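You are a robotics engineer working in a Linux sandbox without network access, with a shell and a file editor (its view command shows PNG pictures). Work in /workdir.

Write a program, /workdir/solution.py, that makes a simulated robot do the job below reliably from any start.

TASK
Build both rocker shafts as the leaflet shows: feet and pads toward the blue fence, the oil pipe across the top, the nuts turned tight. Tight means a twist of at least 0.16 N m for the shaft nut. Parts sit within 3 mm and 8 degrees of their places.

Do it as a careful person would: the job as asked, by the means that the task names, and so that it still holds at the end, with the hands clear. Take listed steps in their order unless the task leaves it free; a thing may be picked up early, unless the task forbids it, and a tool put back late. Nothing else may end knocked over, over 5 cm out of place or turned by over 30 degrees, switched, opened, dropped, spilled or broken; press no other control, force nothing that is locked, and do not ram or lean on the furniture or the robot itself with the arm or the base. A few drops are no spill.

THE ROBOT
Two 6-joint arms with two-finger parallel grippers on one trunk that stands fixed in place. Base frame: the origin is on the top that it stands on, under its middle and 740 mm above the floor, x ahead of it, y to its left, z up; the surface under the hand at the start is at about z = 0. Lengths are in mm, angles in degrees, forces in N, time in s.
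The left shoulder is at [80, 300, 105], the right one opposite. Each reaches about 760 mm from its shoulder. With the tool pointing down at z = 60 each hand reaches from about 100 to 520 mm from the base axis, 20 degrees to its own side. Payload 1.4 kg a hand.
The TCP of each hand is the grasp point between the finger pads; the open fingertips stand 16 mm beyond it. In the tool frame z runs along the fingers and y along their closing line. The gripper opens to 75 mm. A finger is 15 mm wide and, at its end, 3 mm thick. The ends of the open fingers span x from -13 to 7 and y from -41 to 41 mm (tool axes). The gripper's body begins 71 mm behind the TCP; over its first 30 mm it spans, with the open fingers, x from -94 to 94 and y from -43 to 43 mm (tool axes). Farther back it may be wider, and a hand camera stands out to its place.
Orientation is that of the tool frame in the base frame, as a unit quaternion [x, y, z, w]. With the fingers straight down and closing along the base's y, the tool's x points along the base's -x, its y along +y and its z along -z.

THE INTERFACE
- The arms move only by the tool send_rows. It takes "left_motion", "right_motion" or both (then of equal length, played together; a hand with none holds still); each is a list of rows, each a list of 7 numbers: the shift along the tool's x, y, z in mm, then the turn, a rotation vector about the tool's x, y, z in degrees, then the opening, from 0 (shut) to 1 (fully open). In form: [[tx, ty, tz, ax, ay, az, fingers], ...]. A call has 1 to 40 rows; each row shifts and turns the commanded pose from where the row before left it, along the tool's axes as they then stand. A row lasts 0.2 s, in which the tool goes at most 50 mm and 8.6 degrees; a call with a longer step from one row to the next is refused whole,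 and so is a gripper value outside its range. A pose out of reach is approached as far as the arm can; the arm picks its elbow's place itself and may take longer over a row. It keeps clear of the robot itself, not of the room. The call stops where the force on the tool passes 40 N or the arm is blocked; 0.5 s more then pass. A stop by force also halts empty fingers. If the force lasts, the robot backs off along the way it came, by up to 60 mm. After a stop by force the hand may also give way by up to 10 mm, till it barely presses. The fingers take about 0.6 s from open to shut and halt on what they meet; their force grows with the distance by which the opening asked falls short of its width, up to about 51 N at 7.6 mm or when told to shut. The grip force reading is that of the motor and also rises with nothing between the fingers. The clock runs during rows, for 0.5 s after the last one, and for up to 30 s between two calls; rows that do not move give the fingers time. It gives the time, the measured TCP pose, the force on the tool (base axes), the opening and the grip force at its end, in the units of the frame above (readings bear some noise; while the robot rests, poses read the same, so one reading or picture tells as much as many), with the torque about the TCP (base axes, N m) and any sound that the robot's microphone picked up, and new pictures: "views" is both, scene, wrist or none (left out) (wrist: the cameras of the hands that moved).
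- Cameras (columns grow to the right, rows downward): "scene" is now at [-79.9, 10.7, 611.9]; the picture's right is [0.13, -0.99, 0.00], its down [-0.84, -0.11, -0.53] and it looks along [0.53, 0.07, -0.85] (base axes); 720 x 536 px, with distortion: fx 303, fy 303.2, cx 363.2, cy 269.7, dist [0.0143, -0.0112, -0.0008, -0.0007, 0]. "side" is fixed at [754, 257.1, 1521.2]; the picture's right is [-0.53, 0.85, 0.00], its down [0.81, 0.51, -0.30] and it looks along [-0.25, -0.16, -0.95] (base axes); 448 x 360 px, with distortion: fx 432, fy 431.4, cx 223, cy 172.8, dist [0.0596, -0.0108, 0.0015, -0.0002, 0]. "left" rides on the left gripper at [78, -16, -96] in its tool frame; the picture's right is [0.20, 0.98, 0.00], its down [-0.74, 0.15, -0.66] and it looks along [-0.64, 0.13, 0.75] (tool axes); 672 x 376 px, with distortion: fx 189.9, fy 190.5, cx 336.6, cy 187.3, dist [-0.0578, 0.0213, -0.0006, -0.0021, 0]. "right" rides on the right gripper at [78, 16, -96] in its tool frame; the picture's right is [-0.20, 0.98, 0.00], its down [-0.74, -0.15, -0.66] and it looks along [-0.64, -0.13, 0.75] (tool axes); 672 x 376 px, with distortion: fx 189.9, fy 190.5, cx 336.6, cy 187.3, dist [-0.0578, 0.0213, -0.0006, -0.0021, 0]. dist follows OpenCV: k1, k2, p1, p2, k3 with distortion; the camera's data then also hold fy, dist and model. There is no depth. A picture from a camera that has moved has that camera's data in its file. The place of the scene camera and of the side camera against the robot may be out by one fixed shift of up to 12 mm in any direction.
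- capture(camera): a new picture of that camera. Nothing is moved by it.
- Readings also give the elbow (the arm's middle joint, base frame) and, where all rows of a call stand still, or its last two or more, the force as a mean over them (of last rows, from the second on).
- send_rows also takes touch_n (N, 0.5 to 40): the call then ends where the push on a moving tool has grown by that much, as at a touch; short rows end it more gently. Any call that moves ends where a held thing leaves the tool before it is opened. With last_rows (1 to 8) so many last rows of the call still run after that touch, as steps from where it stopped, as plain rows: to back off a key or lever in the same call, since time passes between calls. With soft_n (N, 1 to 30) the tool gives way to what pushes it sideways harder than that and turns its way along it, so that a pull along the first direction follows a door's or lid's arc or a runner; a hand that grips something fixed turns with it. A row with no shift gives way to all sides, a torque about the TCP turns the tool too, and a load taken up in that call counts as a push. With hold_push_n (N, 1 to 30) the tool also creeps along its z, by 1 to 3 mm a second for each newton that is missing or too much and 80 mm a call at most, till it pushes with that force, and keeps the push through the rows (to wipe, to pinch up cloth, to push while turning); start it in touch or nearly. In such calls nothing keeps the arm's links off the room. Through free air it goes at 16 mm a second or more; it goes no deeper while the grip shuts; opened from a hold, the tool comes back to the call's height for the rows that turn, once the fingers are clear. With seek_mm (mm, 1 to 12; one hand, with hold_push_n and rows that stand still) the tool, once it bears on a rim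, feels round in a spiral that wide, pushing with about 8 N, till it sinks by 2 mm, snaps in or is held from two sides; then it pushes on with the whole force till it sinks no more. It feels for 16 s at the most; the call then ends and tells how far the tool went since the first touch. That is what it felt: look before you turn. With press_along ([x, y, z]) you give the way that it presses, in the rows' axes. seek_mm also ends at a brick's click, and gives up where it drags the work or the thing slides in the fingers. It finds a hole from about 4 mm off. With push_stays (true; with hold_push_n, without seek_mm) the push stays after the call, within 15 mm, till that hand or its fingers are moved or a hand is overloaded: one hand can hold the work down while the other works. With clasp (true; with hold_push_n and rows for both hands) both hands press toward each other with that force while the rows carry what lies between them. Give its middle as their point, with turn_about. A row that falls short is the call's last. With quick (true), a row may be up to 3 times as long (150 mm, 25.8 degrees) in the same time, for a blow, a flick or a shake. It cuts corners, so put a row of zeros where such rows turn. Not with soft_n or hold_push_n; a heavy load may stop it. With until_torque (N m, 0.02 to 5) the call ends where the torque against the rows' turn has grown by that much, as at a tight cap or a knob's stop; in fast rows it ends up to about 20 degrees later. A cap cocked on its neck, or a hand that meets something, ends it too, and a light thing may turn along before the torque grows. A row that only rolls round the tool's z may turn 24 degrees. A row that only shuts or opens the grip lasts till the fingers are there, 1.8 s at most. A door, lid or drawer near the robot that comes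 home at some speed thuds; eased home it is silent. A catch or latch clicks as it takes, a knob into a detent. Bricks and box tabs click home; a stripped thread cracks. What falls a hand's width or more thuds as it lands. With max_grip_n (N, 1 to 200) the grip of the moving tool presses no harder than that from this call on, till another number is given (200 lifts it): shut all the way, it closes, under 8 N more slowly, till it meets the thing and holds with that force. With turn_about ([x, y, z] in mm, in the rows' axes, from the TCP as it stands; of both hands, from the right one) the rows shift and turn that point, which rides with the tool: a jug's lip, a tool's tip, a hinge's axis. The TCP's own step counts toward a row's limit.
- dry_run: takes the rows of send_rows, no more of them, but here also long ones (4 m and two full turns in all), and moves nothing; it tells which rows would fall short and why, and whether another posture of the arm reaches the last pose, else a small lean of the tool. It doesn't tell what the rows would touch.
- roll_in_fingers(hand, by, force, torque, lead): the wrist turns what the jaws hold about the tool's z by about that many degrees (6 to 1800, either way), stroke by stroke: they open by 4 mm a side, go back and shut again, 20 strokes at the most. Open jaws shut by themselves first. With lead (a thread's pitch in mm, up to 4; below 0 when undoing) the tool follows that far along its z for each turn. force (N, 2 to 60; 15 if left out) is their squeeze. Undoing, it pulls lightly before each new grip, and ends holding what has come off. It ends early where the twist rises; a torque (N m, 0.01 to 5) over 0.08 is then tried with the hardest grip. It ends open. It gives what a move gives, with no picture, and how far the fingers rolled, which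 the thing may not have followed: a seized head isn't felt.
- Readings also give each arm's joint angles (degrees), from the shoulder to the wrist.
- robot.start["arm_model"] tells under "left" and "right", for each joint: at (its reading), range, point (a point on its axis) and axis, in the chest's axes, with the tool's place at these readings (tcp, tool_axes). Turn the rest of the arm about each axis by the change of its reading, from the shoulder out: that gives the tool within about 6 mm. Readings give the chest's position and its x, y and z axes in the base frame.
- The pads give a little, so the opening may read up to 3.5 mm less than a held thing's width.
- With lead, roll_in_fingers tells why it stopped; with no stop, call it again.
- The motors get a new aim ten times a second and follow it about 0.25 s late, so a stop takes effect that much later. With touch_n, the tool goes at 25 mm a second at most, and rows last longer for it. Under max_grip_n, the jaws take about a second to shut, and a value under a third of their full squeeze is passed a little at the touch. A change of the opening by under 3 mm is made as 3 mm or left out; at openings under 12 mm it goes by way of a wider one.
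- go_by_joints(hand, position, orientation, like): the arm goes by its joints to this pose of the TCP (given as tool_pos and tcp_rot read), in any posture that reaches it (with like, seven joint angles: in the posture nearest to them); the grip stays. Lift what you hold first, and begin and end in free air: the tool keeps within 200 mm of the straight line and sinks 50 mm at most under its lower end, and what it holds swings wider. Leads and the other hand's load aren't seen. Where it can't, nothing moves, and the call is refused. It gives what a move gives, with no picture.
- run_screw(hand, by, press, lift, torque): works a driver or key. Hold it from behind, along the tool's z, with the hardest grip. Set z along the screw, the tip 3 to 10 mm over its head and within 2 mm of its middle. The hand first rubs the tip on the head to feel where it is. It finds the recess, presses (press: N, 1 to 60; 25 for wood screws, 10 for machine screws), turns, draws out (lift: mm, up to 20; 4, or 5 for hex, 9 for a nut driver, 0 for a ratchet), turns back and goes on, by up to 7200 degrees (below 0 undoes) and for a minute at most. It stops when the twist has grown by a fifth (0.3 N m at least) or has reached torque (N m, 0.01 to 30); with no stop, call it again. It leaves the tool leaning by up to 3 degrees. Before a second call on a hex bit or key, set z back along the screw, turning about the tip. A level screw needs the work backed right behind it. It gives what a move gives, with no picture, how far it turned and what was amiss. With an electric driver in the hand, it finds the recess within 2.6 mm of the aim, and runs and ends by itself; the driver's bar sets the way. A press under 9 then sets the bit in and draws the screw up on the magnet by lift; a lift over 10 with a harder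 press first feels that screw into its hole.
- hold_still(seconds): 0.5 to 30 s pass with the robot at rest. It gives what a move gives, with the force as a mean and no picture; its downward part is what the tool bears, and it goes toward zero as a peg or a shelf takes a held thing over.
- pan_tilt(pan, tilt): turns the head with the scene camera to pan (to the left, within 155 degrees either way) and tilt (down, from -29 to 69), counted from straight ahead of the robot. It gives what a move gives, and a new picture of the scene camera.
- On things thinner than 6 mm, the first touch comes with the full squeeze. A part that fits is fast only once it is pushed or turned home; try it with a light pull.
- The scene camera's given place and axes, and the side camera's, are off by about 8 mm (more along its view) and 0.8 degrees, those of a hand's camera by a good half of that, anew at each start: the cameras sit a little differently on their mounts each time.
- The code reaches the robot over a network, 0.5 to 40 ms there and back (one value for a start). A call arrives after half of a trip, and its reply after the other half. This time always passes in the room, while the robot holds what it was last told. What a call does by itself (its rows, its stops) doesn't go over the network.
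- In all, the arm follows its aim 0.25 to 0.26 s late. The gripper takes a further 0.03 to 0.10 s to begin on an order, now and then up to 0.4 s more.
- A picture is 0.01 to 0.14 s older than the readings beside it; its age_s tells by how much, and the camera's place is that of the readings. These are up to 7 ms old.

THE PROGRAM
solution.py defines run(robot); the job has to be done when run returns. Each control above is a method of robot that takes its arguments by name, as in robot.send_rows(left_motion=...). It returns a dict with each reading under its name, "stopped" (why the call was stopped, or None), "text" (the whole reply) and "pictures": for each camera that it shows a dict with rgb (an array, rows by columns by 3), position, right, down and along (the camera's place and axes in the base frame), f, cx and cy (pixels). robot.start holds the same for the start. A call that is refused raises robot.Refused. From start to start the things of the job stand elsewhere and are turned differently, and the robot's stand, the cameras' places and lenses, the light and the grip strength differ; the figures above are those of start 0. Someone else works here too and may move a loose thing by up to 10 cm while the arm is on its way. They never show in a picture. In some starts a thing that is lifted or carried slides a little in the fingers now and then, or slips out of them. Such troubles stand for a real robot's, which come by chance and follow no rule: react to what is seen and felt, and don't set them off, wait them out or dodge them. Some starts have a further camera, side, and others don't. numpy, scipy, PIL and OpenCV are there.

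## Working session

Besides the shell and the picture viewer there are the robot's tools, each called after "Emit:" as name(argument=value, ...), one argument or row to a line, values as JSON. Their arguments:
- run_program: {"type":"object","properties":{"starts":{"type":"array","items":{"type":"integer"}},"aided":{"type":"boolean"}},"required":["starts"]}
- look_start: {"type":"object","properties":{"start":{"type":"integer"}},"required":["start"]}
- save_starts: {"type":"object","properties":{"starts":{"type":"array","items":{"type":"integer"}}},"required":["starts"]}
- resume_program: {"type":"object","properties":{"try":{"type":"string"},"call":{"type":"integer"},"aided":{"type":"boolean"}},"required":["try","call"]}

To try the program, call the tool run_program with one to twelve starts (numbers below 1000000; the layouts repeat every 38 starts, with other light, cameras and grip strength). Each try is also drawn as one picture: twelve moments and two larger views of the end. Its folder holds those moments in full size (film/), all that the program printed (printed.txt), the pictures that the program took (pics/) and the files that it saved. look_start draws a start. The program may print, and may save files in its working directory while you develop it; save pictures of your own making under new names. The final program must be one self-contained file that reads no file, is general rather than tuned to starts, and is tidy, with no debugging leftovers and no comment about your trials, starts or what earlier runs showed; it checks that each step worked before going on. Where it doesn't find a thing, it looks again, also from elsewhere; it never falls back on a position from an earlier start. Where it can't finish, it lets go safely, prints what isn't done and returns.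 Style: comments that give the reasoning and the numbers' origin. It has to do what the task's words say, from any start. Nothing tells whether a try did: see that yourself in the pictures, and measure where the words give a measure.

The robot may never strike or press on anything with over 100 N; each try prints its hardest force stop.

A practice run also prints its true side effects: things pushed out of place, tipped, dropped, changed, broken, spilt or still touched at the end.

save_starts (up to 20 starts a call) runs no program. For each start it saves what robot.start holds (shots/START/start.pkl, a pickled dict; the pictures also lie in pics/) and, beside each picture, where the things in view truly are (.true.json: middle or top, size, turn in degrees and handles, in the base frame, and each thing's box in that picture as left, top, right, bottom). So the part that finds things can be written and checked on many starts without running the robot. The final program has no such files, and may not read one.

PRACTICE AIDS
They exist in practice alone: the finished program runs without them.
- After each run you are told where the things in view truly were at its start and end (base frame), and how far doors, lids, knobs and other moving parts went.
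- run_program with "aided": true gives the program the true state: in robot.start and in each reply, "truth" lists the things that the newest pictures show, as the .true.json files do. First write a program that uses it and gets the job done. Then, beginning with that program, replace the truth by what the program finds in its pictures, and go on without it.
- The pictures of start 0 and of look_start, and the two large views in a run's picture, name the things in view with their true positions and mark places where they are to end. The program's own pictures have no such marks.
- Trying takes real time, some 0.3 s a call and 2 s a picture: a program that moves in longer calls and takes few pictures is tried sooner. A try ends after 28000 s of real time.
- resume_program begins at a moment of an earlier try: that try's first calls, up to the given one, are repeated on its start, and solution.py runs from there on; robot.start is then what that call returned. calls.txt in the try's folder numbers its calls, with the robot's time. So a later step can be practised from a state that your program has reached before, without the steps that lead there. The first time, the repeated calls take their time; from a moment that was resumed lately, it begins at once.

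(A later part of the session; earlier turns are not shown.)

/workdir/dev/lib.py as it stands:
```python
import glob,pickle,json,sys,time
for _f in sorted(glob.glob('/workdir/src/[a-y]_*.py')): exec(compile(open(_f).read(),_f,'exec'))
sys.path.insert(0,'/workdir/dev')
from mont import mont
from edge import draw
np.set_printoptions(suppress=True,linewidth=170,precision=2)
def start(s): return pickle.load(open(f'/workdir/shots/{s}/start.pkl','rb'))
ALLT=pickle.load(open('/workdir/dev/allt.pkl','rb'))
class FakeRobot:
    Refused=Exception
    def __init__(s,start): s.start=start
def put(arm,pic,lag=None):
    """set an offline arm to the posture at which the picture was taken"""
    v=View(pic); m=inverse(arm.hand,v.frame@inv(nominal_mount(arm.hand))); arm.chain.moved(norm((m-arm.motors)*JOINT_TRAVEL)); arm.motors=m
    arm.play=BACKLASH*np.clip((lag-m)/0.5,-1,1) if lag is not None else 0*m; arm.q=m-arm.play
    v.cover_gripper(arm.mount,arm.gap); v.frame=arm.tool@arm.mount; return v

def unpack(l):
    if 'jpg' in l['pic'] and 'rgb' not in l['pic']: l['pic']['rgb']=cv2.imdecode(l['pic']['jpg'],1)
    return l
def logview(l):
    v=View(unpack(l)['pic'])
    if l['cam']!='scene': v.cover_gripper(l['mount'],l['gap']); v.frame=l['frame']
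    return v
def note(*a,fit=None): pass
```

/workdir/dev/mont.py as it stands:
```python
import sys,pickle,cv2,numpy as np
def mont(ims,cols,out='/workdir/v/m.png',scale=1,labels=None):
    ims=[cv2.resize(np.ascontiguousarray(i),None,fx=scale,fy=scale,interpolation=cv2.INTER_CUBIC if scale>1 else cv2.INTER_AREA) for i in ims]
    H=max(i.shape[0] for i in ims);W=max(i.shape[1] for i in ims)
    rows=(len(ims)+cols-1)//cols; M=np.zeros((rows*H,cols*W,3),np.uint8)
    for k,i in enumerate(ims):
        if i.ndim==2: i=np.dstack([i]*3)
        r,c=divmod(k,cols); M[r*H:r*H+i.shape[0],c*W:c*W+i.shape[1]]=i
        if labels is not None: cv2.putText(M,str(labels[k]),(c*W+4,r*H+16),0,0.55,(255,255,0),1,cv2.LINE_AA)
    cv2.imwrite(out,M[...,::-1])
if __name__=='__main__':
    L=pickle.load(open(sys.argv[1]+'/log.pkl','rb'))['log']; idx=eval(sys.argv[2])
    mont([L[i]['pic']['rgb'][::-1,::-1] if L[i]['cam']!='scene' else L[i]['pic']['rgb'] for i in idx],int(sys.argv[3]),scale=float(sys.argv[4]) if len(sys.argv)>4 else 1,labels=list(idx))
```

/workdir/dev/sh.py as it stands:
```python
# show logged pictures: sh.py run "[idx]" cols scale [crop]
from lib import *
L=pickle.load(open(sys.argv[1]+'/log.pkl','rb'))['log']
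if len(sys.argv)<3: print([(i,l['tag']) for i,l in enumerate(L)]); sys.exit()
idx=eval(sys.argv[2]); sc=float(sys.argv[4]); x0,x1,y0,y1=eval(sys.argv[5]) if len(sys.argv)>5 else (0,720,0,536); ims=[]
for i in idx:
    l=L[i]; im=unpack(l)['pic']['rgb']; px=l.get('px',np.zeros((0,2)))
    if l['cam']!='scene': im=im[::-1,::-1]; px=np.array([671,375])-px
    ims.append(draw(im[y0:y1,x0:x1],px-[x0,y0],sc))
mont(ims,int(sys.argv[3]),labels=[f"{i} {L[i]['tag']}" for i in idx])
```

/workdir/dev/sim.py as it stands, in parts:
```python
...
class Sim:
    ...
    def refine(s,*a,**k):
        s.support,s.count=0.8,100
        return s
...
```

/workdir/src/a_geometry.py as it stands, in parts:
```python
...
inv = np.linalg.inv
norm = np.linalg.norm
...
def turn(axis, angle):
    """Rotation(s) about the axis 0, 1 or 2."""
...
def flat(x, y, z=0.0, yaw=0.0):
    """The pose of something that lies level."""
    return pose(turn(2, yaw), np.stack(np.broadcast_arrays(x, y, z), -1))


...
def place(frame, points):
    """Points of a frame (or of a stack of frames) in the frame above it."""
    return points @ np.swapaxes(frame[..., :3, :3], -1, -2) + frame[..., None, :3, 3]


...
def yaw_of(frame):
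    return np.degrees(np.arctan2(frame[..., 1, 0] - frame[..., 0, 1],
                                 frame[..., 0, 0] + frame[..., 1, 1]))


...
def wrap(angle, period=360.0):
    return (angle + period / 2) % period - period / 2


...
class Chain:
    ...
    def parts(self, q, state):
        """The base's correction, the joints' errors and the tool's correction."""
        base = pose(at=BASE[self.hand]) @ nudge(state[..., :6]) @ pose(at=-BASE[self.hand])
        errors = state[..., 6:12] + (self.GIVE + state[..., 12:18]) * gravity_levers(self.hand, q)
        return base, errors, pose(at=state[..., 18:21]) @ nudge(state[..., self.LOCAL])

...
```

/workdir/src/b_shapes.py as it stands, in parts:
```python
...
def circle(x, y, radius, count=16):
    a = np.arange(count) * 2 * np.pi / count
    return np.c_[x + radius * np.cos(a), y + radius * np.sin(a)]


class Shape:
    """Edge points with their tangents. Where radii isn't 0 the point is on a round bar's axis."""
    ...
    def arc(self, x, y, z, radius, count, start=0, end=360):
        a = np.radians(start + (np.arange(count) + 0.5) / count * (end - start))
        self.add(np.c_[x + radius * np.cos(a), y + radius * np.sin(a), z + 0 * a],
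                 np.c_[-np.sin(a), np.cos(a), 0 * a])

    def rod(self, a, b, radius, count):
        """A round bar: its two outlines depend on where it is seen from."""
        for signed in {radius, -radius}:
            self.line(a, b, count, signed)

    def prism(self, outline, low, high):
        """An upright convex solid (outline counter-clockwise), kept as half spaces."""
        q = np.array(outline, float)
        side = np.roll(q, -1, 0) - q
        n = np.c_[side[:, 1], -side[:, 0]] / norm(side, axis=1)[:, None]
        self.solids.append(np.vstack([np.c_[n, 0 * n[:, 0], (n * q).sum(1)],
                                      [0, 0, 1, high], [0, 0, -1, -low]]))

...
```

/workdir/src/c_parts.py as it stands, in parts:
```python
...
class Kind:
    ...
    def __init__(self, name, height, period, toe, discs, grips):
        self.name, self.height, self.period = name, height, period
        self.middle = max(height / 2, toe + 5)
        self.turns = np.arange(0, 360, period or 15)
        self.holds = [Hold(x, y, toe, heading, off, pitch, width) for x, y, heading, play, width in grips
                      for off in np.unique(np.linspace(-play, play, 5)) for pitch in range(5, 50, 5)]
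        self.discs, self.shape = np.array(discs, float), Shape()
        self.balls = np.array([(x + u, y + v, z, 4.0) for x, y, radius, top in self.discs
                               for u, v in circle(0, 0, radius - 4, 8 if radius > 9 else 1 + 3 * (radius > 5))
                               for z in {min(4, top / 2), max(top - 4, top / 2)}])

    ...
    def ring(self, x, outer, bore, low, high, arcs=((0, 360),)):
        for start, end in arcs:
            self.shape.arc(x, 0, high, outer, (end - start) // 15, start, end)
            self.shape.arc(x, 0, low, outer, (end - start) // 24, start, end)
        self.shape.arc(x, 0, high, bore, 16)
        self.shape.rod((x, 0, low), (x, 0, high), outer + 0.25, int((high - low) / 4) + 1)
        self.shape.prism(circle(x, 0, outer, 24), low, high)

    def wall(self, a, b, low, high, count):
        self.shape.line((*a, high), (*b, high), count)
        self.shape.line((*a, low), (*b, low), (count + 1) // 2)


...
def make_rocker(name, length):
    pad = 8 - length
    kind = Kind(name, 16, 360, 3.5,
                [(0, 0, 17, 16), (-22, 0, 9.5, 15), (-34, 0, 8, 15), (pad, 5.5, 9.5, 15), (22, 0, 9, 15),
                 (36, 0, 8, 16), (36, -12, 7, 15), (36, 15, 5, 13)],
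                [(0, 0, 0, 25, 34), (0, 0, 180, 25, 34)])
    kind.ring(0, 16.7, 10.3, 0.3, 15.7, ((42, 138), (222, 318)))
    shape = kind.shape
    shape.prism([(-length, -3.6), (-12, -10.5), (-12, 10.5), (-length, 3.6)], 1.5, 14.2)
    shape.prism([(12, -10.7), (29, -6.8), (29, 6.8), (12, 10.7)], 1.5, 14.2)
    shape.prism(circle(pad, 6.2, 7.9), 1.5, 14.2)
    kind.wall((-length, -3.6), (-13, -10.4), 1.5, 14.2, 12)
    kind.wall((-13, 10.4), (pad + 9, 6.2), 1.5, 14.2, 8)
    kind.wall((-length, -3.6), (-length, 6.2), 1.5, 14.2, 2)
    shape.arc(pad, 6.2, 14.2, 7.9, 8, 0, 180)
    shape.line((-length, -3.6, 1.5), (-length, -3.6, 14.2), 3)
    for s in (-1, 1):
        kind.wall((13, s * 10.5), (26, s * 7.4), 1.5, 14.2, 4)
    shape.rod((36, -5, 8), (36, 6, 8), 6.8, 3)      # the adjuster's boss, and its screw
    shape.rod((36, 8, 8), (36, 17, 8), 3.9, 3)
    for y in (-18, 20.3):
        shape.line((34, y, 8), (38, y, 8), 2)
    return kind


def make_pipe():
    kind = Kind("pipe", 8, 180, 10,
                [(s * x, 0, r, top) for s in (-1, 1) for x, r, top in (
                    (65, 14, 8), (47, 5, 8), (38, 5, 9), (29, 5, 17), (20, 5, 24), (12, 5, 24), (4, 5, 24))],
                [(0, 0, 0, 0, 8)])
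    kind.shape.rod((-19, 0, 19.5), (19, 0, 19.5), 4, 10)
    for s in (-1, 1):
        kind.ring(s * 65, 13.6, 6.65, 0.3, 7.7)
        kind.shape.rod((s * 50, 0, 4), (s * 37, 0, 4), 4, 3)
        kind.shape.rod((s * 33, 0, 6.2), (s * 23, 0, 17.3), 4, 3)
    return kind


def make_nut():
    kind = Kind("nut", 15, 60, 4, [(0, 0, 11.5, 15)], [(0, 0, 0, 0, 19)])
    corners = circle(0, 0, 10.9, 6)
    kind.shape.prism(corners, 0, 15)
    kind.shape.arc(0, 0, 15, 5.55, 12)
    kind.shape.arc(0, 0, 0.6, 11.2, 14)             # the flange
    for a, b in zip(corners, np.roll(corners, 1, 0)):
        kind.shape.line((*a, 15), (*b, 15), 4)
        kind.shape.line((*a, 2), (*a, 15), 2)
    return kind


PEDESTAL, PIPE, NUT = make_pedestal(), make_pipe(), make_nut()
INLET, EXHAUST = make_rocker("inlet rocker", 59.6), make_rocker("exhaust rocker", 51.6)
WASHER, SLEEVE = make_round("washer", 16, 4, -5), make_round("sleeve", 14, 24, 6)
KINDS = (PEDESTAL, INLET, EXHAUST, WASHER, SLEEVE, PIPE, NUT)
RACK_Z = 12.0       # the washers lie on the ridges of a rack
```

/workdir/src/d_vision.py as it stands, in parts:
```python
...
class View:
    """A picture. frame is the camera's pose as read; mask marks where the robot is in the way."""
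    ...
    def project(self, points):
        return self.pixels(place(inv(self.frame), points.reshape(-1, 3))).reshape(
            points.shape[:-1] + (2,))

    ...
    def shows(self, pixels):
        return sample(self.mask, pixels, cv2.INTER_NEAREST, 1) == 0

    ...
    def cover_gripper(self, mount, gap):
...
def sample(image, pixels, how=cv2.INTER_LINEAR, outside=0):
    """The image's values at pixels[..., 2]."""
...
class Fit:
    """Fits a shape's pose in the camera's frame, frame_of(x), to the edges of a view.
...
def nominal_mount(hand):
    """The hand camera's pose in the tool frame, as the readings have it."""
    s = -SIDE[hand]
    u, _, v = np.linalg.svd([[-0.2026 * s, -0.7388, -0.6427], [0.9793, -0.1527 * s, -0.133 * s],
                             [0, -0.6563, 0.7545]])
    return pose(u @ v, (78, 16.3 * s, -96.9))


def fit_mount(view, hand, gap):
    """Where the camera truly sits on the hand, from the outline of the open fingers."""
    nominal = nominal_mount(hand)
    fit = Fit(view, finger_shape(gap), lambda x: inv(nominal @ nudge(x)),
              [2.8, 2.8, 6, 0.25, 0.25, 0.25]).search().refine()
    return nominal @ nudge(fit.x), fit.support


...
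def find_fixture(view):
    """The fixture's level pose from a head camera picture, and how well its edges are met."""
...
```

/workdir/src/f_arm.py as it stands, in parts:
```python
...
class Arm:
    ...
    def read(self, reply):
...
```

Emit:
run_program(
  starts=[0],
)

```text
start 0: the program crashed; ended at 518 s after 283 calls; force stops 0; side effects: rs spacer0 is still touched; picture: runs/020_start0/film.png
truly, at the start (base frame, mm): shaft pedestal middle [134.0, -130.0, 11.0], turned -16.0 degrees; thrust washer middle [450.0, -127.0, 14.0], turned -90.0 degrees; inlet rocker middle [592.0, -18.0, 8.0], turned 168.0 degrees; spacer sleeve middle [536.0, -386.0, 12.0], turned -102.0 degrees; inlet rocker middle [264.0, 412.0, 8.0], turned 99.0 degrees; thrust washer middle [450.0, -189.0, 14.0], turned -90.0 degrees; shaft pedestal middle [183.0, -224.0, 11.0], turned -79.0 degrees; shaft pedestal middle [553.0, -175.0, 11.0], turned 27.0 degrees; thrust washer middle [450.0, -251.0, 14.0], turned -90.0 degrees; exhaust rocker middle [99.0, 154.0, 8.0], turned 36.0 degrees; spacer sleeve middle [372.0, -162.0, 12.0], turned 86.0 degrees; exhaust rocker middle [279.0, 248.0, 8.0], turned 47.0 degrees; thrust washer middle [450.0, -313.0, 14.0], turned -90.0 degrees; shaft pedestal middle [282.0, -332.0, 11.0], turned -14.0 degrees; oil pipe middle [170.0, -12.0, 12.0], turned 139.0 degrees; shaft nut middle [523.0, 48.0, 8.0], turned -61.0 degrees
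truly, at the end (base frame, mm): shaft pedestal middle [366.0, 115.0, 51.0], turned -90.0 degrees; thrust washer middle [360.0, 115.0, 64.0], turned -120.0 degrees; inlet rocker middle [592.0, -18.0, 8.0], turned 168.0 degrees; spacer sleeve middle [360.0, -15.0, 106.0], turned -86.0 degrees; inlet rocker middle [362.0, 123.0, 74.0], turned -93.0 degrees; thrust washer middle [360.0, -15.0, 64.0], turned -75.0 degrees; shaft pedestal middle [183.0, -224.0, 11.0], turned -79.0 degrees; shaft pedestal middle [553.0, -175.0, 11.0], turned 27.0 degrees; thrust washer middle [450.0, -251.0, 14.0], turned -90.0 degrees; exhaust rocker middle [99.0, 154.0, 8.0], turned 36.0 degrees; spacer sleeve middle [360.0, 115.0, 94.0], turned 87.0 degrees; exhaust rocker middle [361.0, -10.0, 74.0], turned -91.0 degrees; thrust washer middle [450.0, -313.0, 14.0], turned -90.0 degrees; shaft pedestal middle [366.0, -15.0, 51.0], turned -90.0 degrees; oil pipe middle [170.0, -12.0, 12.0], turned 139.0 degrees; shaft nut middle [523.0, 48.0, 8.0], turned -61.0 degrees
Traceback (most recent call last):
  File "solution.py", line 1721, in run
    snap(job); job.fit(kind,shaft)
               ~~~~~~~^^^^^^^^^^^^
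  File "solution.py", line 1611, in fit
    arm.thread(self.work, goal, drop, self.airspace())
    ~~~~~~~~~~^^^^^^^^^^^^^^^^^^^^^^^^^^^^^^^^^^^^^^^^
  File "solution.py", line 1371, in thread
    raise Trouble("the %s jams on the shaft" % kind.name)
<run_path>.Trouble: the sleeve jams on the shaft
```

```bash
cd /workdir; cut -c1-170 runs/020_start0/notes.txt | sed -n '11,200p' | grep -v "fixture\|  load"
```

```text
  27 p9   SNAP 27 0
  27 p9   plan pedestal direct 0.02 ideal 18.98
  27 p9     chosen 12.37 left [ 128.3 -141. ] pitch 5 heading -0.00 to [378.9 435.4] -79.94 drop None
  32 p10    see pedestal [ 0.   0.1  0.4 -0.  -0.  -0.   0.2 -0.7  1.2] 0.70
  34 p11    see pedestal [ 0.   0.   0.4 -0.   0.  -0.   0.   0.1 -0.1] 0.60
  35 p11    grasp off [ 1.   0.3 -0.8 -0.2  0.3  0.1] gap 45.50
  40 p13    set down [ 0.8 -2.2  1.4 -0.2 -0.2 -0. ]
  43 p13  plan pedestal direct 19.98 ideal 18.98
  43 p13    chosen 19.98 left [376.8 434.2] pitch 25 heading 90.00 to [351.7 113.1] -89.17 drop 42.10
  46 p14    see pedestal [ 1.4 -0.3  1.9  0.2  0.3 -0.1  1.3 -0.6  0. ] 0.71
  49 p15    see pedestal [-0.2 -0.1 -0.1 -0.  -0.   0.  -0.3 -0.2 -0.2] 0.73
  50 p15    grasp off [-0.8 -0.6 -1.3 -0.   0.2 -0.2] gap 33.00
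  65 p18    entry [ -1.    0.5 126.6  -0.1  -0.    0.2] [ 4.2 -3.9  2.6]
  66 p18    down 104.34 [ -0.7   0.6 105.8   0.1  -0.2   0.3] [ 5.  -2.8  2.3]
  67 p18    down 82.10 [-0.7  0.2 82.9 -0.2  0.1  0.3] [1.  0.3 6. ]
  71 p19    seated pedestal [ 0.1 -0.1  0.2 -0.1] 0.73 73
  71 p19  SNAP 71 1
  71 p19  plan pedestal direct 17.98 ideal 18.48
  71 p19    chosen 17.98 right [ 276.5 -343. ] pitch 35 heading 90.00 to [353.6 -16.9] -89.17 drop 34.10
  76 p20    see pedestal [ 0.8  0.2  1.  -0.1  0.  -0.   0.8  1.2  0.8] 0.73
  79 p21    see pedestal [ 0.   0.2 -0.   0.1 -0.1 -0.   0.4  0.4  0.2] 0.74
  80 p21    grasp off [-0.5 -0.1 -0.9  0.4 -0.2  0.2] gap 33.00
  94 p24    entry [ -1.9  -0.2 124.5   0.2  -0.4   0.2] [1.  0.7 2.1]
  95 p24    down 99.29 [ 0.   1.6 98.7  0.2 -0.3 -0.3] [4.1 5.6 0.4]
  96 p24    down 74.10 [-0.5  1.4 75.7  0.4  0.2 -0.1] [-1.9  2.   5.7]
 100 p25    seated pedestal [-0.1 -0.2  0.4 -0. ] 0.80 52
 100 p25  SNAP 100 2
 100 p25  plan washer direct 21.98 ideal 21.50
 100 p25    chosen 21.98 right [ 446. -132.] pitch 40 heading -0.00 to [351.7 113.1] 30.83 drop 16.10
 103 p26    see washer [-0.4 -0.1 -0.6  0.  -0.  -0.   2.5  2.7  0. ] 0.87
 105 p27    see washer [ 0.3  0.2 -0.1 -0.  -0.   0.   1.  -0.5  0. ] 0.87
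 106 p27    grasp off [ 0.5 -0.1 -1.1 -0.1 -0.1  0.1] gap 30.70
 116 p30    entry [  0.7   3.2 131.8   0.3  -0.7   0.2] [4.6 6.2 2.3]
 117 p30    down 104.94 [  2.1   0.4 107.1   0.3  -0.6  -0.1] [1.4 1.3 3.1]
 118 p30    down 78.10 [ 1.9  0.6 79.7  0.4 -0.5 -0.1] [0.1 0.2 2.7]
 122 p31    seated washer [ 0.1  0.   0.1 -0. ] 0.90 8
 122 p31  SNAP 122 3
 122 p31  plan washer direct 21.98 ideal 20.98
 122 p31    chosen 21.98 right [ 446. -194.] pitch 30 heading -0.00 to [353.6 -16.9] 15.83 drop 28.10
 125 p32    see washer [-0.1 -0.1 -0.2  0.  -0.  -0.   0.5  3.7  0. ] 0.89
 128 p33    see washer [ 0.1  0.1 -0.1  0.   0.  -0.   0.5 -0.6  0. ] 0.87
 129 p33    grasp off [-0.6  0.5 -0.4  0.1 -0.1  0. ] gap 30.70
 142 p36    entry [ -0.5   2.9 129.9   0.2  -0.6   0.5] [5.  4.5 2.8]
 143 p36    down 110.02 [  0.6   0.7 109.3   0.1  -0.3   0.2] [0.9 1.1 2.9]
 144 p36    down 90.10 [ 0.8  0.5 91.9  0.3 -0.2  0.1] [-0.4  1.   2.6]
 148 p37    seated washer [-0.3 -0.7 -0.7 -0. ] 0.89 20
 148 p37  SNAP 148 4
 148 p37  plan inlet rocker direct 15.25 ideal 20.48
 148 p37    chosen 15.25 left [259.7 415.1] pitch 35 heading 25.00 to [351.7 113.1] -89.17 drop 24.10
 153 p38    see inlet rocker [ 1.3 -0.5  0.9  0.1  0.2 -0.   4.  10.3  1.2] 0.76
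 159 p39    see inlet rocker [ 0.2 -0.   0.3  0.   0.1 -0.  -0.1 -0.2  0.5] 0.65
 160 p39    grasp off [-0.3 -0.5 -0.5  0.7 -0.   0.2] gap 33.30
 175 p42    entry [ -2.    1.2 124.   -0.7   0.    0.4] [ 4.2 -3.7  1.1]
 176 p42    down 107.04 [ -0.3   0.2 105.7   0.1  -0.1  -0.2] [ 4.2 -1.6 -0.6]
 177 p42    down 90.10 [-0.4 -0.1 89.8 -0.1  0.5 -0.3] [0.6 0.7 1.9]
 181 p43    seated inlet rocker [ 0.2 -0.4 -0.1  4.2] 0.80 47
 190 p44    square 55.00 [ 3.6  1.7  0.2 -0.3  1.   0.6] [-5.3  3.2 -0.9]
 192 p45    seated inlet rocker [ 0.  -0.1  0.3 -7.2] 0.65 46
 197 p46    square 55.00 [4.6 0.6 1.1 0.2 1.2 0.9] [-5.2  2.6 -0.2]
 199 p47    seated inlet rocker [ 0.2 -0.2  0.4 -8.2] 0.67 45
 204 p48    square 55.00 [6.1 0.8 3.1 0.1 1.4 0.7] [-3.7  2.6 -2.7]
 205 p48  SNAP 205 5
 205 p48  plan exhaust rocker direct 14.43 ideal 22.98
 205 p48    chosen 14.43 left [278.5 245.2] pitch 30 heading 12.50 to [353.6 -16.9] -89.17 drop 48.10
 208 p49    see exhaust rocker [ 0.1 -0.1  0.3  0.   0.  -0.  -2.3  5.9  0.8] 0.83
 210 p50    see exhaust rocker [ 0.   0.   0.1  0.   0.  -0.  -0.1 -0.1  0.3] 0.74
 211 p50    grasp off [-1.1  0.3 -1.1  0.1  0.1  0.2] gap 32.50
 222 p53    entry [ -2.1   2.5 122.1  -0.6   0.4   0.4] [ 4.2 -5.6  1.4]
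 223 p53    down 114.10 [ -0.1   0.4 111.    0.    0.2   0. ] [ 5.8 -4.6  0.5]
 227 p54    seated exhaust rocker [-0.2 -0.2 -0.2 -0.5] 0.72 57
 227 p54  SNAP 227 6
 227 p54  plan sleeve direct 29.00 ideal 29.50
 227 p54    chosen 29.00 left [ 368. -167.] pitch 30 heading -0.00 to [351.7 113.1] -29.17 drop 0.00
 230 p55    see sleeve [-0.6 -0.1 -1.   0.  -0.1 -0.  -1.   3.7  0. ] 0.85
 235 p56    see sleeve [-0.3  0.  -0.8  0.  -0.  -0.   0.6 -0.5  0. ] 0.83
 239 p56    grasp off [ 0.5  0.4 -0.8 -0.1  0.3 -0.2] gap 26.80
 249 p59    entry [  0.2  -0.1 132.3   0.   -0.8  -0.2] [ 2.  -2.5  5.4]
 250 p59    down 107.13 [  0.5  -0.3 102.8  -0.1   0.3  -0.3] [ 0.4 -1.   2.7]
 251 p59    down 82.00 [ 0.8  0.1 82.  -0.1 -0.1  0.1] [0.  0.5 4.5]
 255 p60    seated sleeve [-0.4 -0.  -0.2 -0. ] 0.63 29
 255 p60  SNAP 255 7
 255 p60  plan sleeve direct 28.00 ideal 28.00
 255 p60    chosen 28.00 right [ 532. -391.] pitch 30 heading -0.00 to [353.6 -16.9] 15.83 drop 0.00
 260 p61    see sleeve [ 0.1 -0.1  0.1 -0.   0.   0.   3.4  3.3 -0. ] 0.81
 266 p62    see sleeve [ 0.5  0.   0.4 -0.   0.   0.   0.5 -0.1  0. ] 0.84
 268 p62    grasp off [-0.9 -0.  -1.6  0.  -0.2  0.1] gap 26.50
 281 p65    entry [  0.3   1.7 132.4  -0.   -0.9   0.3] [4.7 4.  4.4]
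 282 p65    down 107.20 [  2.   -0.  113.2   0.3  -1.    0.1] [1.8 1.7 8.5]
 283 p65    down 82.00 [ 2.1 -0.1 92.8  0.3 -1.1  0.1] [ 0.4 -1.8  8.8]
```

```bash
cd /workdir/dev; python3 sh.py ../runs/020_start0 "[31,43,44,45,47,54]" 3 1.6 "(170,500,60,376)"; grep -A3 "p4[3-8]" ../runs/020_start0/notes.txt | grep "fixture" | cut -c1-120
```

```text
 181 p43    fixture [-0.2 -0.5  0.4 -0.1 -0.2 -0.1] 0.73 278
 184 p44    fixture [-0.4 -0.1  0.6 -0.2  0.1  0. ] 0.76 286
 192 p45    fixture [-0.3  0.3  0.  -0.1  0.1  0.1] 0.75 287
 195 p46    fixture [ 0.2 -0.3 -0.1  0.   0.   0. ] 0.75 290
 199 p47    fixture [-0.1  0.1  0.1 -0.1 -0.  -0. ] 0.75 289
 202 p48    fixture [-0.1 -0.  -0.1  0.   0.  -0. ] 0.75 289
```

View /workdir/v/m.png

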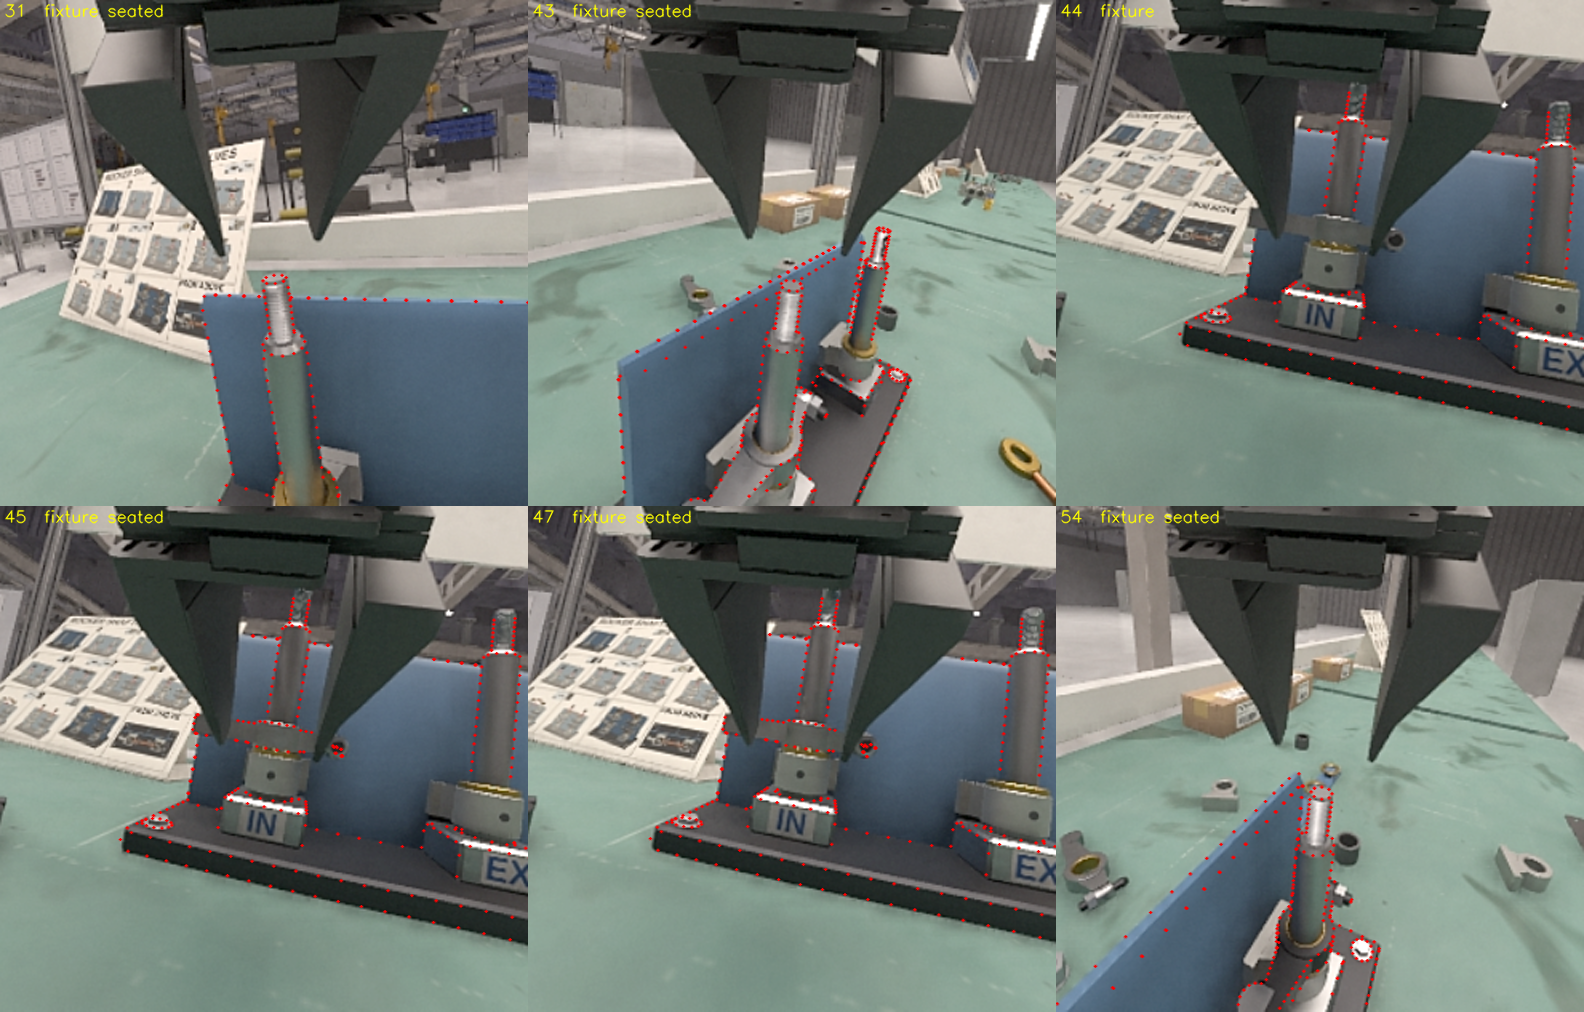

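```bash
cd /workdir/dev; cat > t13.py <<'EOF'
from lib import *
ims=[]
for s,c in ((3,'right'),(8,'left'),(15,'right'),(22,'scene')):
    v=View(start(s)['pictures'][c]); t=cv2.GaussianBlur(v.tones,(0,0),0.7); g=(t[...,1]<-0.2)&(t[...,2]<0.05); lv=np.median(t[g],0); print(s,lv)
    r=np.clip((t[...,1]-lv[1])*400+40,0,255).astype(np.uint8); o=np.dstack([r,r,r]); im=v.rgb
    if c!='scene': im,o=im[::-1,::-1],o[::-1,::-1]
    ims+=[im[-376:,:672],o[-376:,:672]]
mont(ims,2)
EOF
python3 t13.py
```

```text
3 [ 5.05 -0.5  -0.08]
8 [ 5.05 -0.31 -0.17]
15 [ 5.14 -0.34 -0.14]
22 [ 4.95 -0.38 -0.08]
```

View /workdir/v/m.png

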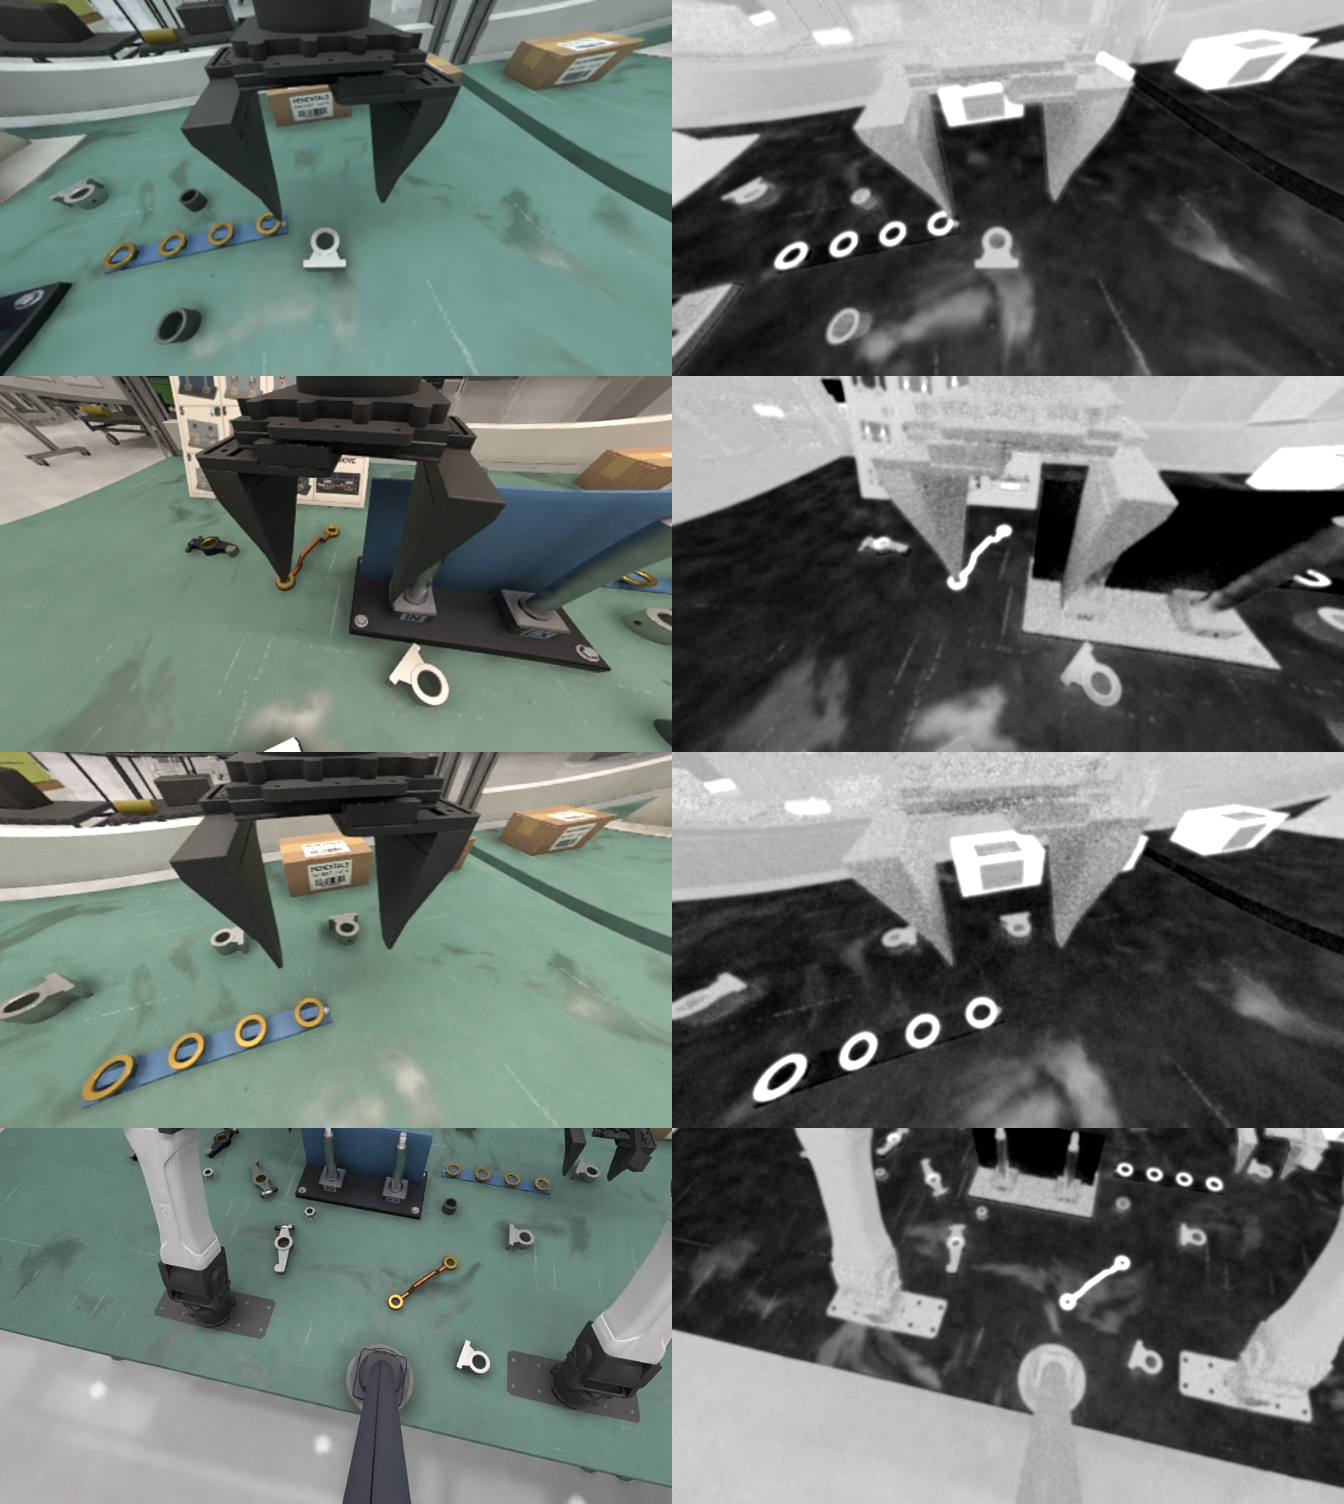

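```bash
cd /workdir; python3 - <<'EOF'
import json,glob
print(sorted(glob.glob('shots/0/*'))+sorted(glob.glob('shots/0/pics/*')))
print(open(sorted(glob.glob('shots/0/pics/*right*true*')+glob.glob('shots/0/*right*true*'))[0]).read()[:600])
import pickle; A=pickle.load(open('dev/allt.pkl','rb')); print(type(A),str(A[0])[:400])
EOF
cat > src/h_find.py <<'EOF'


# ----------------------------------------------------------------------------
# Finding the loose parts. The bench is green, and so are the parts' sides, which mirror it; but
# their top faces are grey, black or brass, so these stand out in red against green.
# ----------------------------------------------------------------------------
CELL = 2.0      # mm; the bench is searched in a view from straight above, with cells of this size


class Part:
    """blur is the size of a pixel (mm) in the picture that it was last seen in."""

    def __init__(self, kind, frame, blur=0.0):
        self.kind, self.frame, self.blur = kind, frame, blur

    def outline(self):
        """Its discs: x, y and radius."""
        return np.c_[place(self.frame, self.kind.discs[:, :3] * (1, 1, 0))[:, :2], self.kind.discs[:, 2]]

    def overlaps(self, other):
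        a, b = self.outline()[:, None], other.outline()
        return (norm(a[..., :2] - b[:, :2], axis=2) < a[..., 2] + b[:, 2] - 5).any()


def templates(kind):
    """For each yaw: weights that add up the top face and take off a band round it."""
    reach = np.ceil(((norm(kind.discs[:, :2], axis=1) + kind.discs[:, 2]).max() + 6) / CELL) * CELL
    steps = np.arange(-reach, reach + 0.1, CELL)
    grid = np.stack(np.meshgrid(steps, steps, [kind.height - 3.0]), -1).reshape(-1, 3)
    out = {}
    for yaw in np.arange(0, kind.period or 1, 4 if kind is PIPE else 10):
        points = grid @ turn(2, yaw)
        outside = np.min([(points @ planes[:, :3].T - planes[:, 3])[:, :-2].max(1)
                          for planes in kind.shape.solids], 0)
        face = (outside < -0.3) & (np.min([norm(points[:, :2] - (x, 0), axis=1) - r
                                           for x, r in kind.bores], 0) > 0.3)
        band = (outside > 1.2) & (outside < 5.5)
        out[yaw] = (face / face.sum() - band / band.sum()).reshape(len(steps), -1).astype(np.float32)
    return out


TEMPLATES = {kind: templates(kind) for kind in KINDS}


def against_bench(view):
    """A picture's brightness and redness over those of the bench."""
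    green = (view.tones[..., 1] < -0.2) & (view.tones[..., 2] < 0.05) & (view.mask == 0)
    level = np.median(view.tones[green], 0) if green.any() else np.zeros(3)
    return view.tones - level.astype(np.float32)


def pixel_size(view, points):
    """How many mm of the bench a pixel covers at these points, across the line of sight and along it."""
    eye = view.frame[:3, 3]
    far = norm(points - eye, axis=-1)
    return far / view.focal[0] * np.sqrt(far / max(eye[2] - 16, 1))


def find_parts(view, area, coarsest):
    """The parts that a picture shows within area (x0, x1, y0, y1), at a pixel size up to coarsest."""
    tones = against_bench(view)
    grey = np.clip((tones[..., 1] - 0.06) / 0.2, 0, 1)
    xs, ys = np.arange(area[0], area[1], CELL), np.arange(area[2], area[3], CELL)
    found = []
    for kind, z in [(kind, 0) for kind in KINDS] + [(WASHER, RACK_Z)]:
        grid = np.stack(np.meshgrid(xs, ys, [z + kind.height - 1.0]), -1)[:, :, 0]
        pixels = view.project(grid)
        shown = view.shows(pixels) & (pixel_size(view, grid) < 1.3 * coarsest)
        # What isn't shown counts against the face and the band alike.
        above = np.where(shown, sample(grey, pixels), 0.5).astype(np.float32)
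        scores = np.array([cv2.filter2D(above, -1, t) for t in TEMPLATES[kind].values()])
        best = scores.max(0) * shown
        peaks = np.argwhere((best > 0.33) & (best == cv2.dilate(best, np.ones((9, 9)))))
        for i, j in sorted(map(tuple, peaks), key=lambda at: -best[at])[:14]:
            frame = flat(xs[j], ys[i], z, list(TEMPLATES[kind])[scores[:, i, j].argmax()])
            camera = inv(view.frame) @ frame
            fit = Fit(view, kind.shape, lambda x: camera @ flat(x[..., 0], x[..., 1], 0, x[..., 2]),
                      [2.5, 2.5, 6 if kind.period else 1e-3]).refine((1.5, 1.0, 0.7, 0.6))
            part = Part(kind, frame @ flat(*fit.x[:2], 0, fit.x[2]), pixel_size(view, frame[:3, 3]))
            face = view.project(place(part.frame, kind.face))
            part.features = (best[i, j], fit.support, view.shows(face).mean(), *np.median(sample(tones, face), 0), part.blur)
            found.append(part)
    return found
EOF
python3 - <<'EOF'
p='/workdir/src/c_parts.py'; s=open(p).read()
s=s.replace('''        self.discs, self.shape = np.array(discs, float), Shape()
''','''        self.discs, self.shape = np.array(discs, float), Shape()
        self.bores, self.face = [], np.zeros((0, 3))    # face: points on its top, to read its colour at
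''')
s=s.replace('''        self.shape.prism(circle(x, 0, outer, 24), low, high)
''','''        self.shape.prism(circle(x, 0, outer, 24), low, high)
        self.bores.append((x, bore))
        self.face = np.vstack([self.face, np.c_[circle(x, 0, 0.4 * bore + 0.6 * outer), np.full(16, high)]])
''')
s=s.replace('''    kind.shape.arc(0, 0, 15, 5.55, 12)
''','''    kind.bores, kind.face = [(0, 5.55)], np.c_[circle(0, 0, 7.8), np.full(16, 15)]
    kind.shape.arc(0, 0, 15, 5.55, 12)
''')
s=s.replace('''    kind.wall((-length, -3.6), (-13, -10.4), 1.5, 14.2, 12)
''','''    shape.prism([(29, -7), (43, -7), (43, 7), (29, 7)], 1.5, 14.2)
    kind.face = np.array([(x, y, 14.2) for x in np.linspace(pad, 26, 12) for y in (-2, 2) if abs(x) > 17])
    kind.wall((-length, -3.6), (-13, -10.4), 1.5, 14.2, 12)
''')
s=s.replace('''        kind.shape.rod((s * 50, 0, 4), (s * 37, 0, 4), 4, 3)
''','''        kind.shape.prism([(s * 44 + u, v) for u, v in ((-9, -3), (9, -3), (9, 3), (-9, 3))], 1, 6)
        kind.shape.rod((s * 50, 0, 4), (s * 37, 0, 4), 4, 3)
''')
open(p,'w').write(s)
EOF
```

```text
['shots/0/pics', 'shots/0/start.pkl', 'shots/0/pics/000_left.json', 'shots/0/pics/000_left.png', 'shots/0/pics/000_left.true.json', 'shots/0/pics/000_right.json', 'shots/0/pics/000_right.png', 'shots/0/pics/000_right.true.json', 'shots/0/pics/000_scene.json', 'shots/0/pics/000_scene.png', 'shots/0/pics/000_scene.true.json', 'shots/0/pics/000_side.json', 'shots/0/pics/000_side.png', 'shots/0/pics/000_side.true.json']
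{"time_s": 0.0, "things": [{"name": "shaft pedestal", "centre": [134.0, -130.0, 11.0], "size": [46.0, 46.0, 22.0], "yaw": -16.0, "tilt": 0, "foot_top_z": [0.0, 22.0]}, {"name": "thrust washer", "centre": [450.0, -127.0, 14.0], "size": [32.0, 32.0, 4.0], "yaw": -90.0, "tilt": 0, "foot_top_z": [12.0, 16.0], "box": [456, 132, 485, 157]}, {"name": "inlet rocker", "centre": [592.0, -18.0, 8.0], "size": [104.0, 38.0, 16.0], "yaw": 168.0, "tilt": 0, "foot_top_z": [0.0, 16.0], "box": [475, 187, 529, 229]}, {"name": "spacer sleeve", "centre": [536.0, -386.0, 12.0], "size": [28.0, 28.0, 24.0], "yaw": -1
<class 'dict'> [{'name': 'shaft pedestal', 'centre': [134.0, -130.0, 11.0], 'size': [46.0, 46.0, 22.0], 'yaw': -16.0, 'tilt': 0, 'foot_top_z': [0.0, 22.0]}, {'name': 'thrust washer', 'centre': [450.0, -127.0, 14.0], 'size': [32.0, 32.0, 4.0], 'yaw': -90.0, 'tilt': 0, 'foot_top_z': [12.0, 16.0]}, {'name': 'inlet rocker', 'centre': [592.0, -18.0, 8.0], 'size': [104.0, 38.0, 16.0], 'yaw': 168.0, 'tilt': 0, 'foot_to
```

```bash
cd /workdir/dev; cat > t14.py <<'EOF'
from lib import *
from multiprocessing import Pool
NAME={'shaft pedestal':PEDESTAL,'thrust washer':WASHER,'inlet rocker':INLET,'exhaust rocker':EXHAUST,'spacer sleeve':SLEEVE,'oil pipe':PIPE,'shaft nut':NUT}
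def one(a):
    s,c=a; st=start(s); v=View(st['pictures'][c]); T=[t for t in json.load(open(f'/workdir/shots/{s}/pics/000_{c}.true.json'))['things'] if 'box' in t]
    if c=='scene': find_fixture(v); area=(0,750,-650,650); co=3.2
    else:
        m,_=fit_mount(v,c,75); v.frame=v.frame@inv(nominal_mount(c))@m; v.cover_gripper(m,75); e=v.frame[:3,3]; area=(e[0]-100,e[0]+330,e[1]-330,e[1]+330); co=2.0
    t=time.time(); P=find_parts(v,area,co); out=[]
    for p in P:
        k=p.kind; px=v.project(place(p.frame,np.array([[{INLET:-8,EXHAUST:-4}.get(k,0),6.2*(k is PEDESTAL),k.height/2]])))[0]; lab='none'
        for th in T:
            b=np.array(th['box'],float)
            if b[0]<px[0]<b[2] and b[1]<px[1]<b[3]:
                good=NAME[th['name']] is k and (np.abs(px-(b[:2]+b[2:])/2)<0.2*(b[2:]-b[:2])+1).all() and (k in(WASHER,SLEEVE,NUT) or abs(wrap(yaw_of(p.frame)-th['yaw'],k.period))<14) and (k is not WASHER or p.frame[2,3]>0)
                if lab!='ok': lab='ok' if good else NAME[th['name']].name
        out.append((s,c,k.name,lab,p.features,px,p.frame))
    return out,time.time()-t
if __name__=='__main__':
    R=Pool(2).map(one,[(s,c) for s in range(38) for c in('scene','left','right')]); print(np.mean([r[1] for r in R]))
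    pickle.dump([x for r in R for x in r[0]],open('det.pkl','wb'))
EOF
cat > t15.py <<'EOF'
from lib import *
D=pickle.load(open('det.pkl','rb'))
for cam in (('scene',),('left','right')):
  print(cam)
  for k in KINDS:
    for ok in (1,0):
        F=np.array([d[4] for d in D if d[1] in cam and d[2]==k.name and (d[3]=='ok')==ok and d[4][2]>0.9])
        if len(F): print('%-8s'%k.name[:8],ok,'%4d'%len(F),*[np.percentile(F[:,i],(2,50,98)) for i in(0,1,3,4,5)])
EOF
export OMP_NUM_THREADS=1; time python3 t14.py; python3 t15.py
```

```text
1.159105242344371
('scene',)
pedestal 1   98 [0.53 0.63 0.73] [0.68 0.8  0.87] [0.04 0.25 0.6 ] [0.3  0.37 0.4 ] [0.04 0.06 0.09]
pedestal 0  433 [0.52 0.57 0.63] [0.3  0.5  0.64] [-0.7  -0.2   0.07] [0.2  0.41 0.56] [-0.4  -0.15  0.07]
inlet ro 1   51 [0.45 0.62 0.68] [0.59 0.81 0.91] [-0.22  0.09  0.64] [0.3  0.38 0.42] [0.05 0.1  0.14]
inlet ro 0  481 [0.38 0.47 0.64] [0.25 0.49 0.8 ] [-0.9  -0.2   0.34] [0.11 0.37 0.83] [-0.39  0.08  0.16]
exhaust  1   47 [0.46 0.61 0.7 ] [0.72 0.85 0.88] [-0.83 -0.58 -0.25] [0.33 0.38 0.4 ] [0.09 0.13 0.16]
exhaust  0  485 [0.39 0.46 0.59] [0.24 0.48 0.81] [-0.92 -0.19  0.5 ] [0.1  0.38 0.8 ] [-0.34  0.07  0.16]
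washer   1  164 [0.43 0.52 0.65] [0.82 0.87 0.9 ] [-0.41 -0.25  0.08] [0.41 0.52 0.61] [-0.41 -0.26 -0.12]
washer   0  897 [0.41 0.48 0.75] [0.29 0.77 0.89] [-0.71 -0.23  0.37] [0.16 0.35 0.58] [-0.46  0.05  0.23]
sleeve   1   74 [0.43 0.65 0.77] [0.66 0.81 0.86] [-0.46 -0.36 -0.14] [0.18 0.25 0.31] [0.04 0.06 0.08]
sleeve   0  457 [0.38 0.42 0.61] [0.23 0.59 0.82] [-0.68 -0.26  0.16] [0.17 0.38 0.59] [-0.49  0.07  0.22]
pipe     1   24 [0.39 0.42 0.45] [0.88 0.91 0.93] [-0.26 -0.    0.27] [0.56 0.63 0.68] [-0.58 -0.5  -0.46]
pipe     0  508 [0.38 0.41 0.51] [0.28 0.46 0.65] [-0.75 -0.32  0.21] [0.2  0.31 0.5 ] [-0.22  0.07  0.19]
nut      1   25 [0.47 0.62 0.79] [0.57 0.77 0.84] [-0.34  0.09  0.39] [0.21 0.28 0.33] [0.07 0.09 0.12]
nut      0  507 [0.43 0.52 0.7 ] [0.31 0.6  0.82] [-0.92 -0.09  0.48] [0.22 0.31 0.49] [-0.16  0.08  0.22]
('left', 'right')
pedestal 1   47 [0.47 0.67 0.85] [0.55 0.74 0.87] [0.03 0.32 0.57] [0.29 0.4  0.43] [0.04 0.06 0.18]
pedestal 0  904 [0.36 0.48 0.59] [0.02 0.27 0.49] [-1.02 -0.2   0.31] [-0.04  0.3   0.69] [-0.58  0.03  0.34]
inlet ro 1   27 [0.5  0.69 0.82] [0.58 0.79 0.89] [-0.23  0.25  0.61] [0.3  0.41 0.45] [0.03 0.09 0.2 ]
inlet ro 0  654 [0.33 0.36 0.63] [0.02 0.31 0.65] [-0.92 -0.24  0.36] [-0.02  0.38  0.73] [-0.41  0.03  0.18]
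exhaust  1   27 [0.49 0.7  0.78] [0.66 0.77 0.86] [-0.82 -0.61 -0.28] [0.37 0.41 0.43] [0.11 0.14 0.15]
exhaust  0  629 [0.33 0.37 0.61] [0.03 0.3  0.7 ] [-1.   -0.19  0.44] [-0.02  0.37  0.73] [-0.47  0.03  0.17]
washer   1  116 [0.51 0.73 0.88] [0.76 0.88 0.9 ] [-0.36 -0.17  0.12] [0.6  0.7  0.74] [-0.71 -0.59 -0.39]
washer   0 1021 [0.33 0.42 0.76] [0.03 0.44 0.89] [-1.03 -0.15  0.47] [0.14 0.35 0.73] [-0.63  0.05  0.18]
sleeve   1   25 [0.4  0.73 0.88] [0.56 0.71 0.82] [-0.45 -0.25 -0.05] [0.24 0.31 0.4 ] [0.06 0.07 0.1 ]
sleeve   0  563 [0.33 0.42 0.67] [0.03 0.42 0.7 ] [-1.04 -0.24  0.35] [0.16 0.36 0.72] [-0.63  0.05  0.18]
pipe     1    1 [0.46 0.46 0.46] [0.64 0.64 0.64] [-0.45 -0.45 -0.45] [0.75 0.75 0.75] [-0.68 -0.68 -0.68]
pipe     0  427 [0.33 0.37 0.51] [0.04 0.27 0.47] [-0.81 -0.25  0.23] [0.11 0.33 0.44] [-0.23  0.07  0.15]
nut      1   15 [0.41 0.67 0.85] [0.63 0.67 0.83] [-0.24  0.07  0.57] [0.27 0.33 0.42] [0.04 0.09 0.19]
nut      0  936 [0.33 0.42 0.73] [0.03 0.38 0.69] [-1.06 -0.2   0.46] [0.2  0.36 0.6 ] [-0.46  0.07  0.18]
real	1m22.651s
user	2m30.086s
sys	0m4.788s
```

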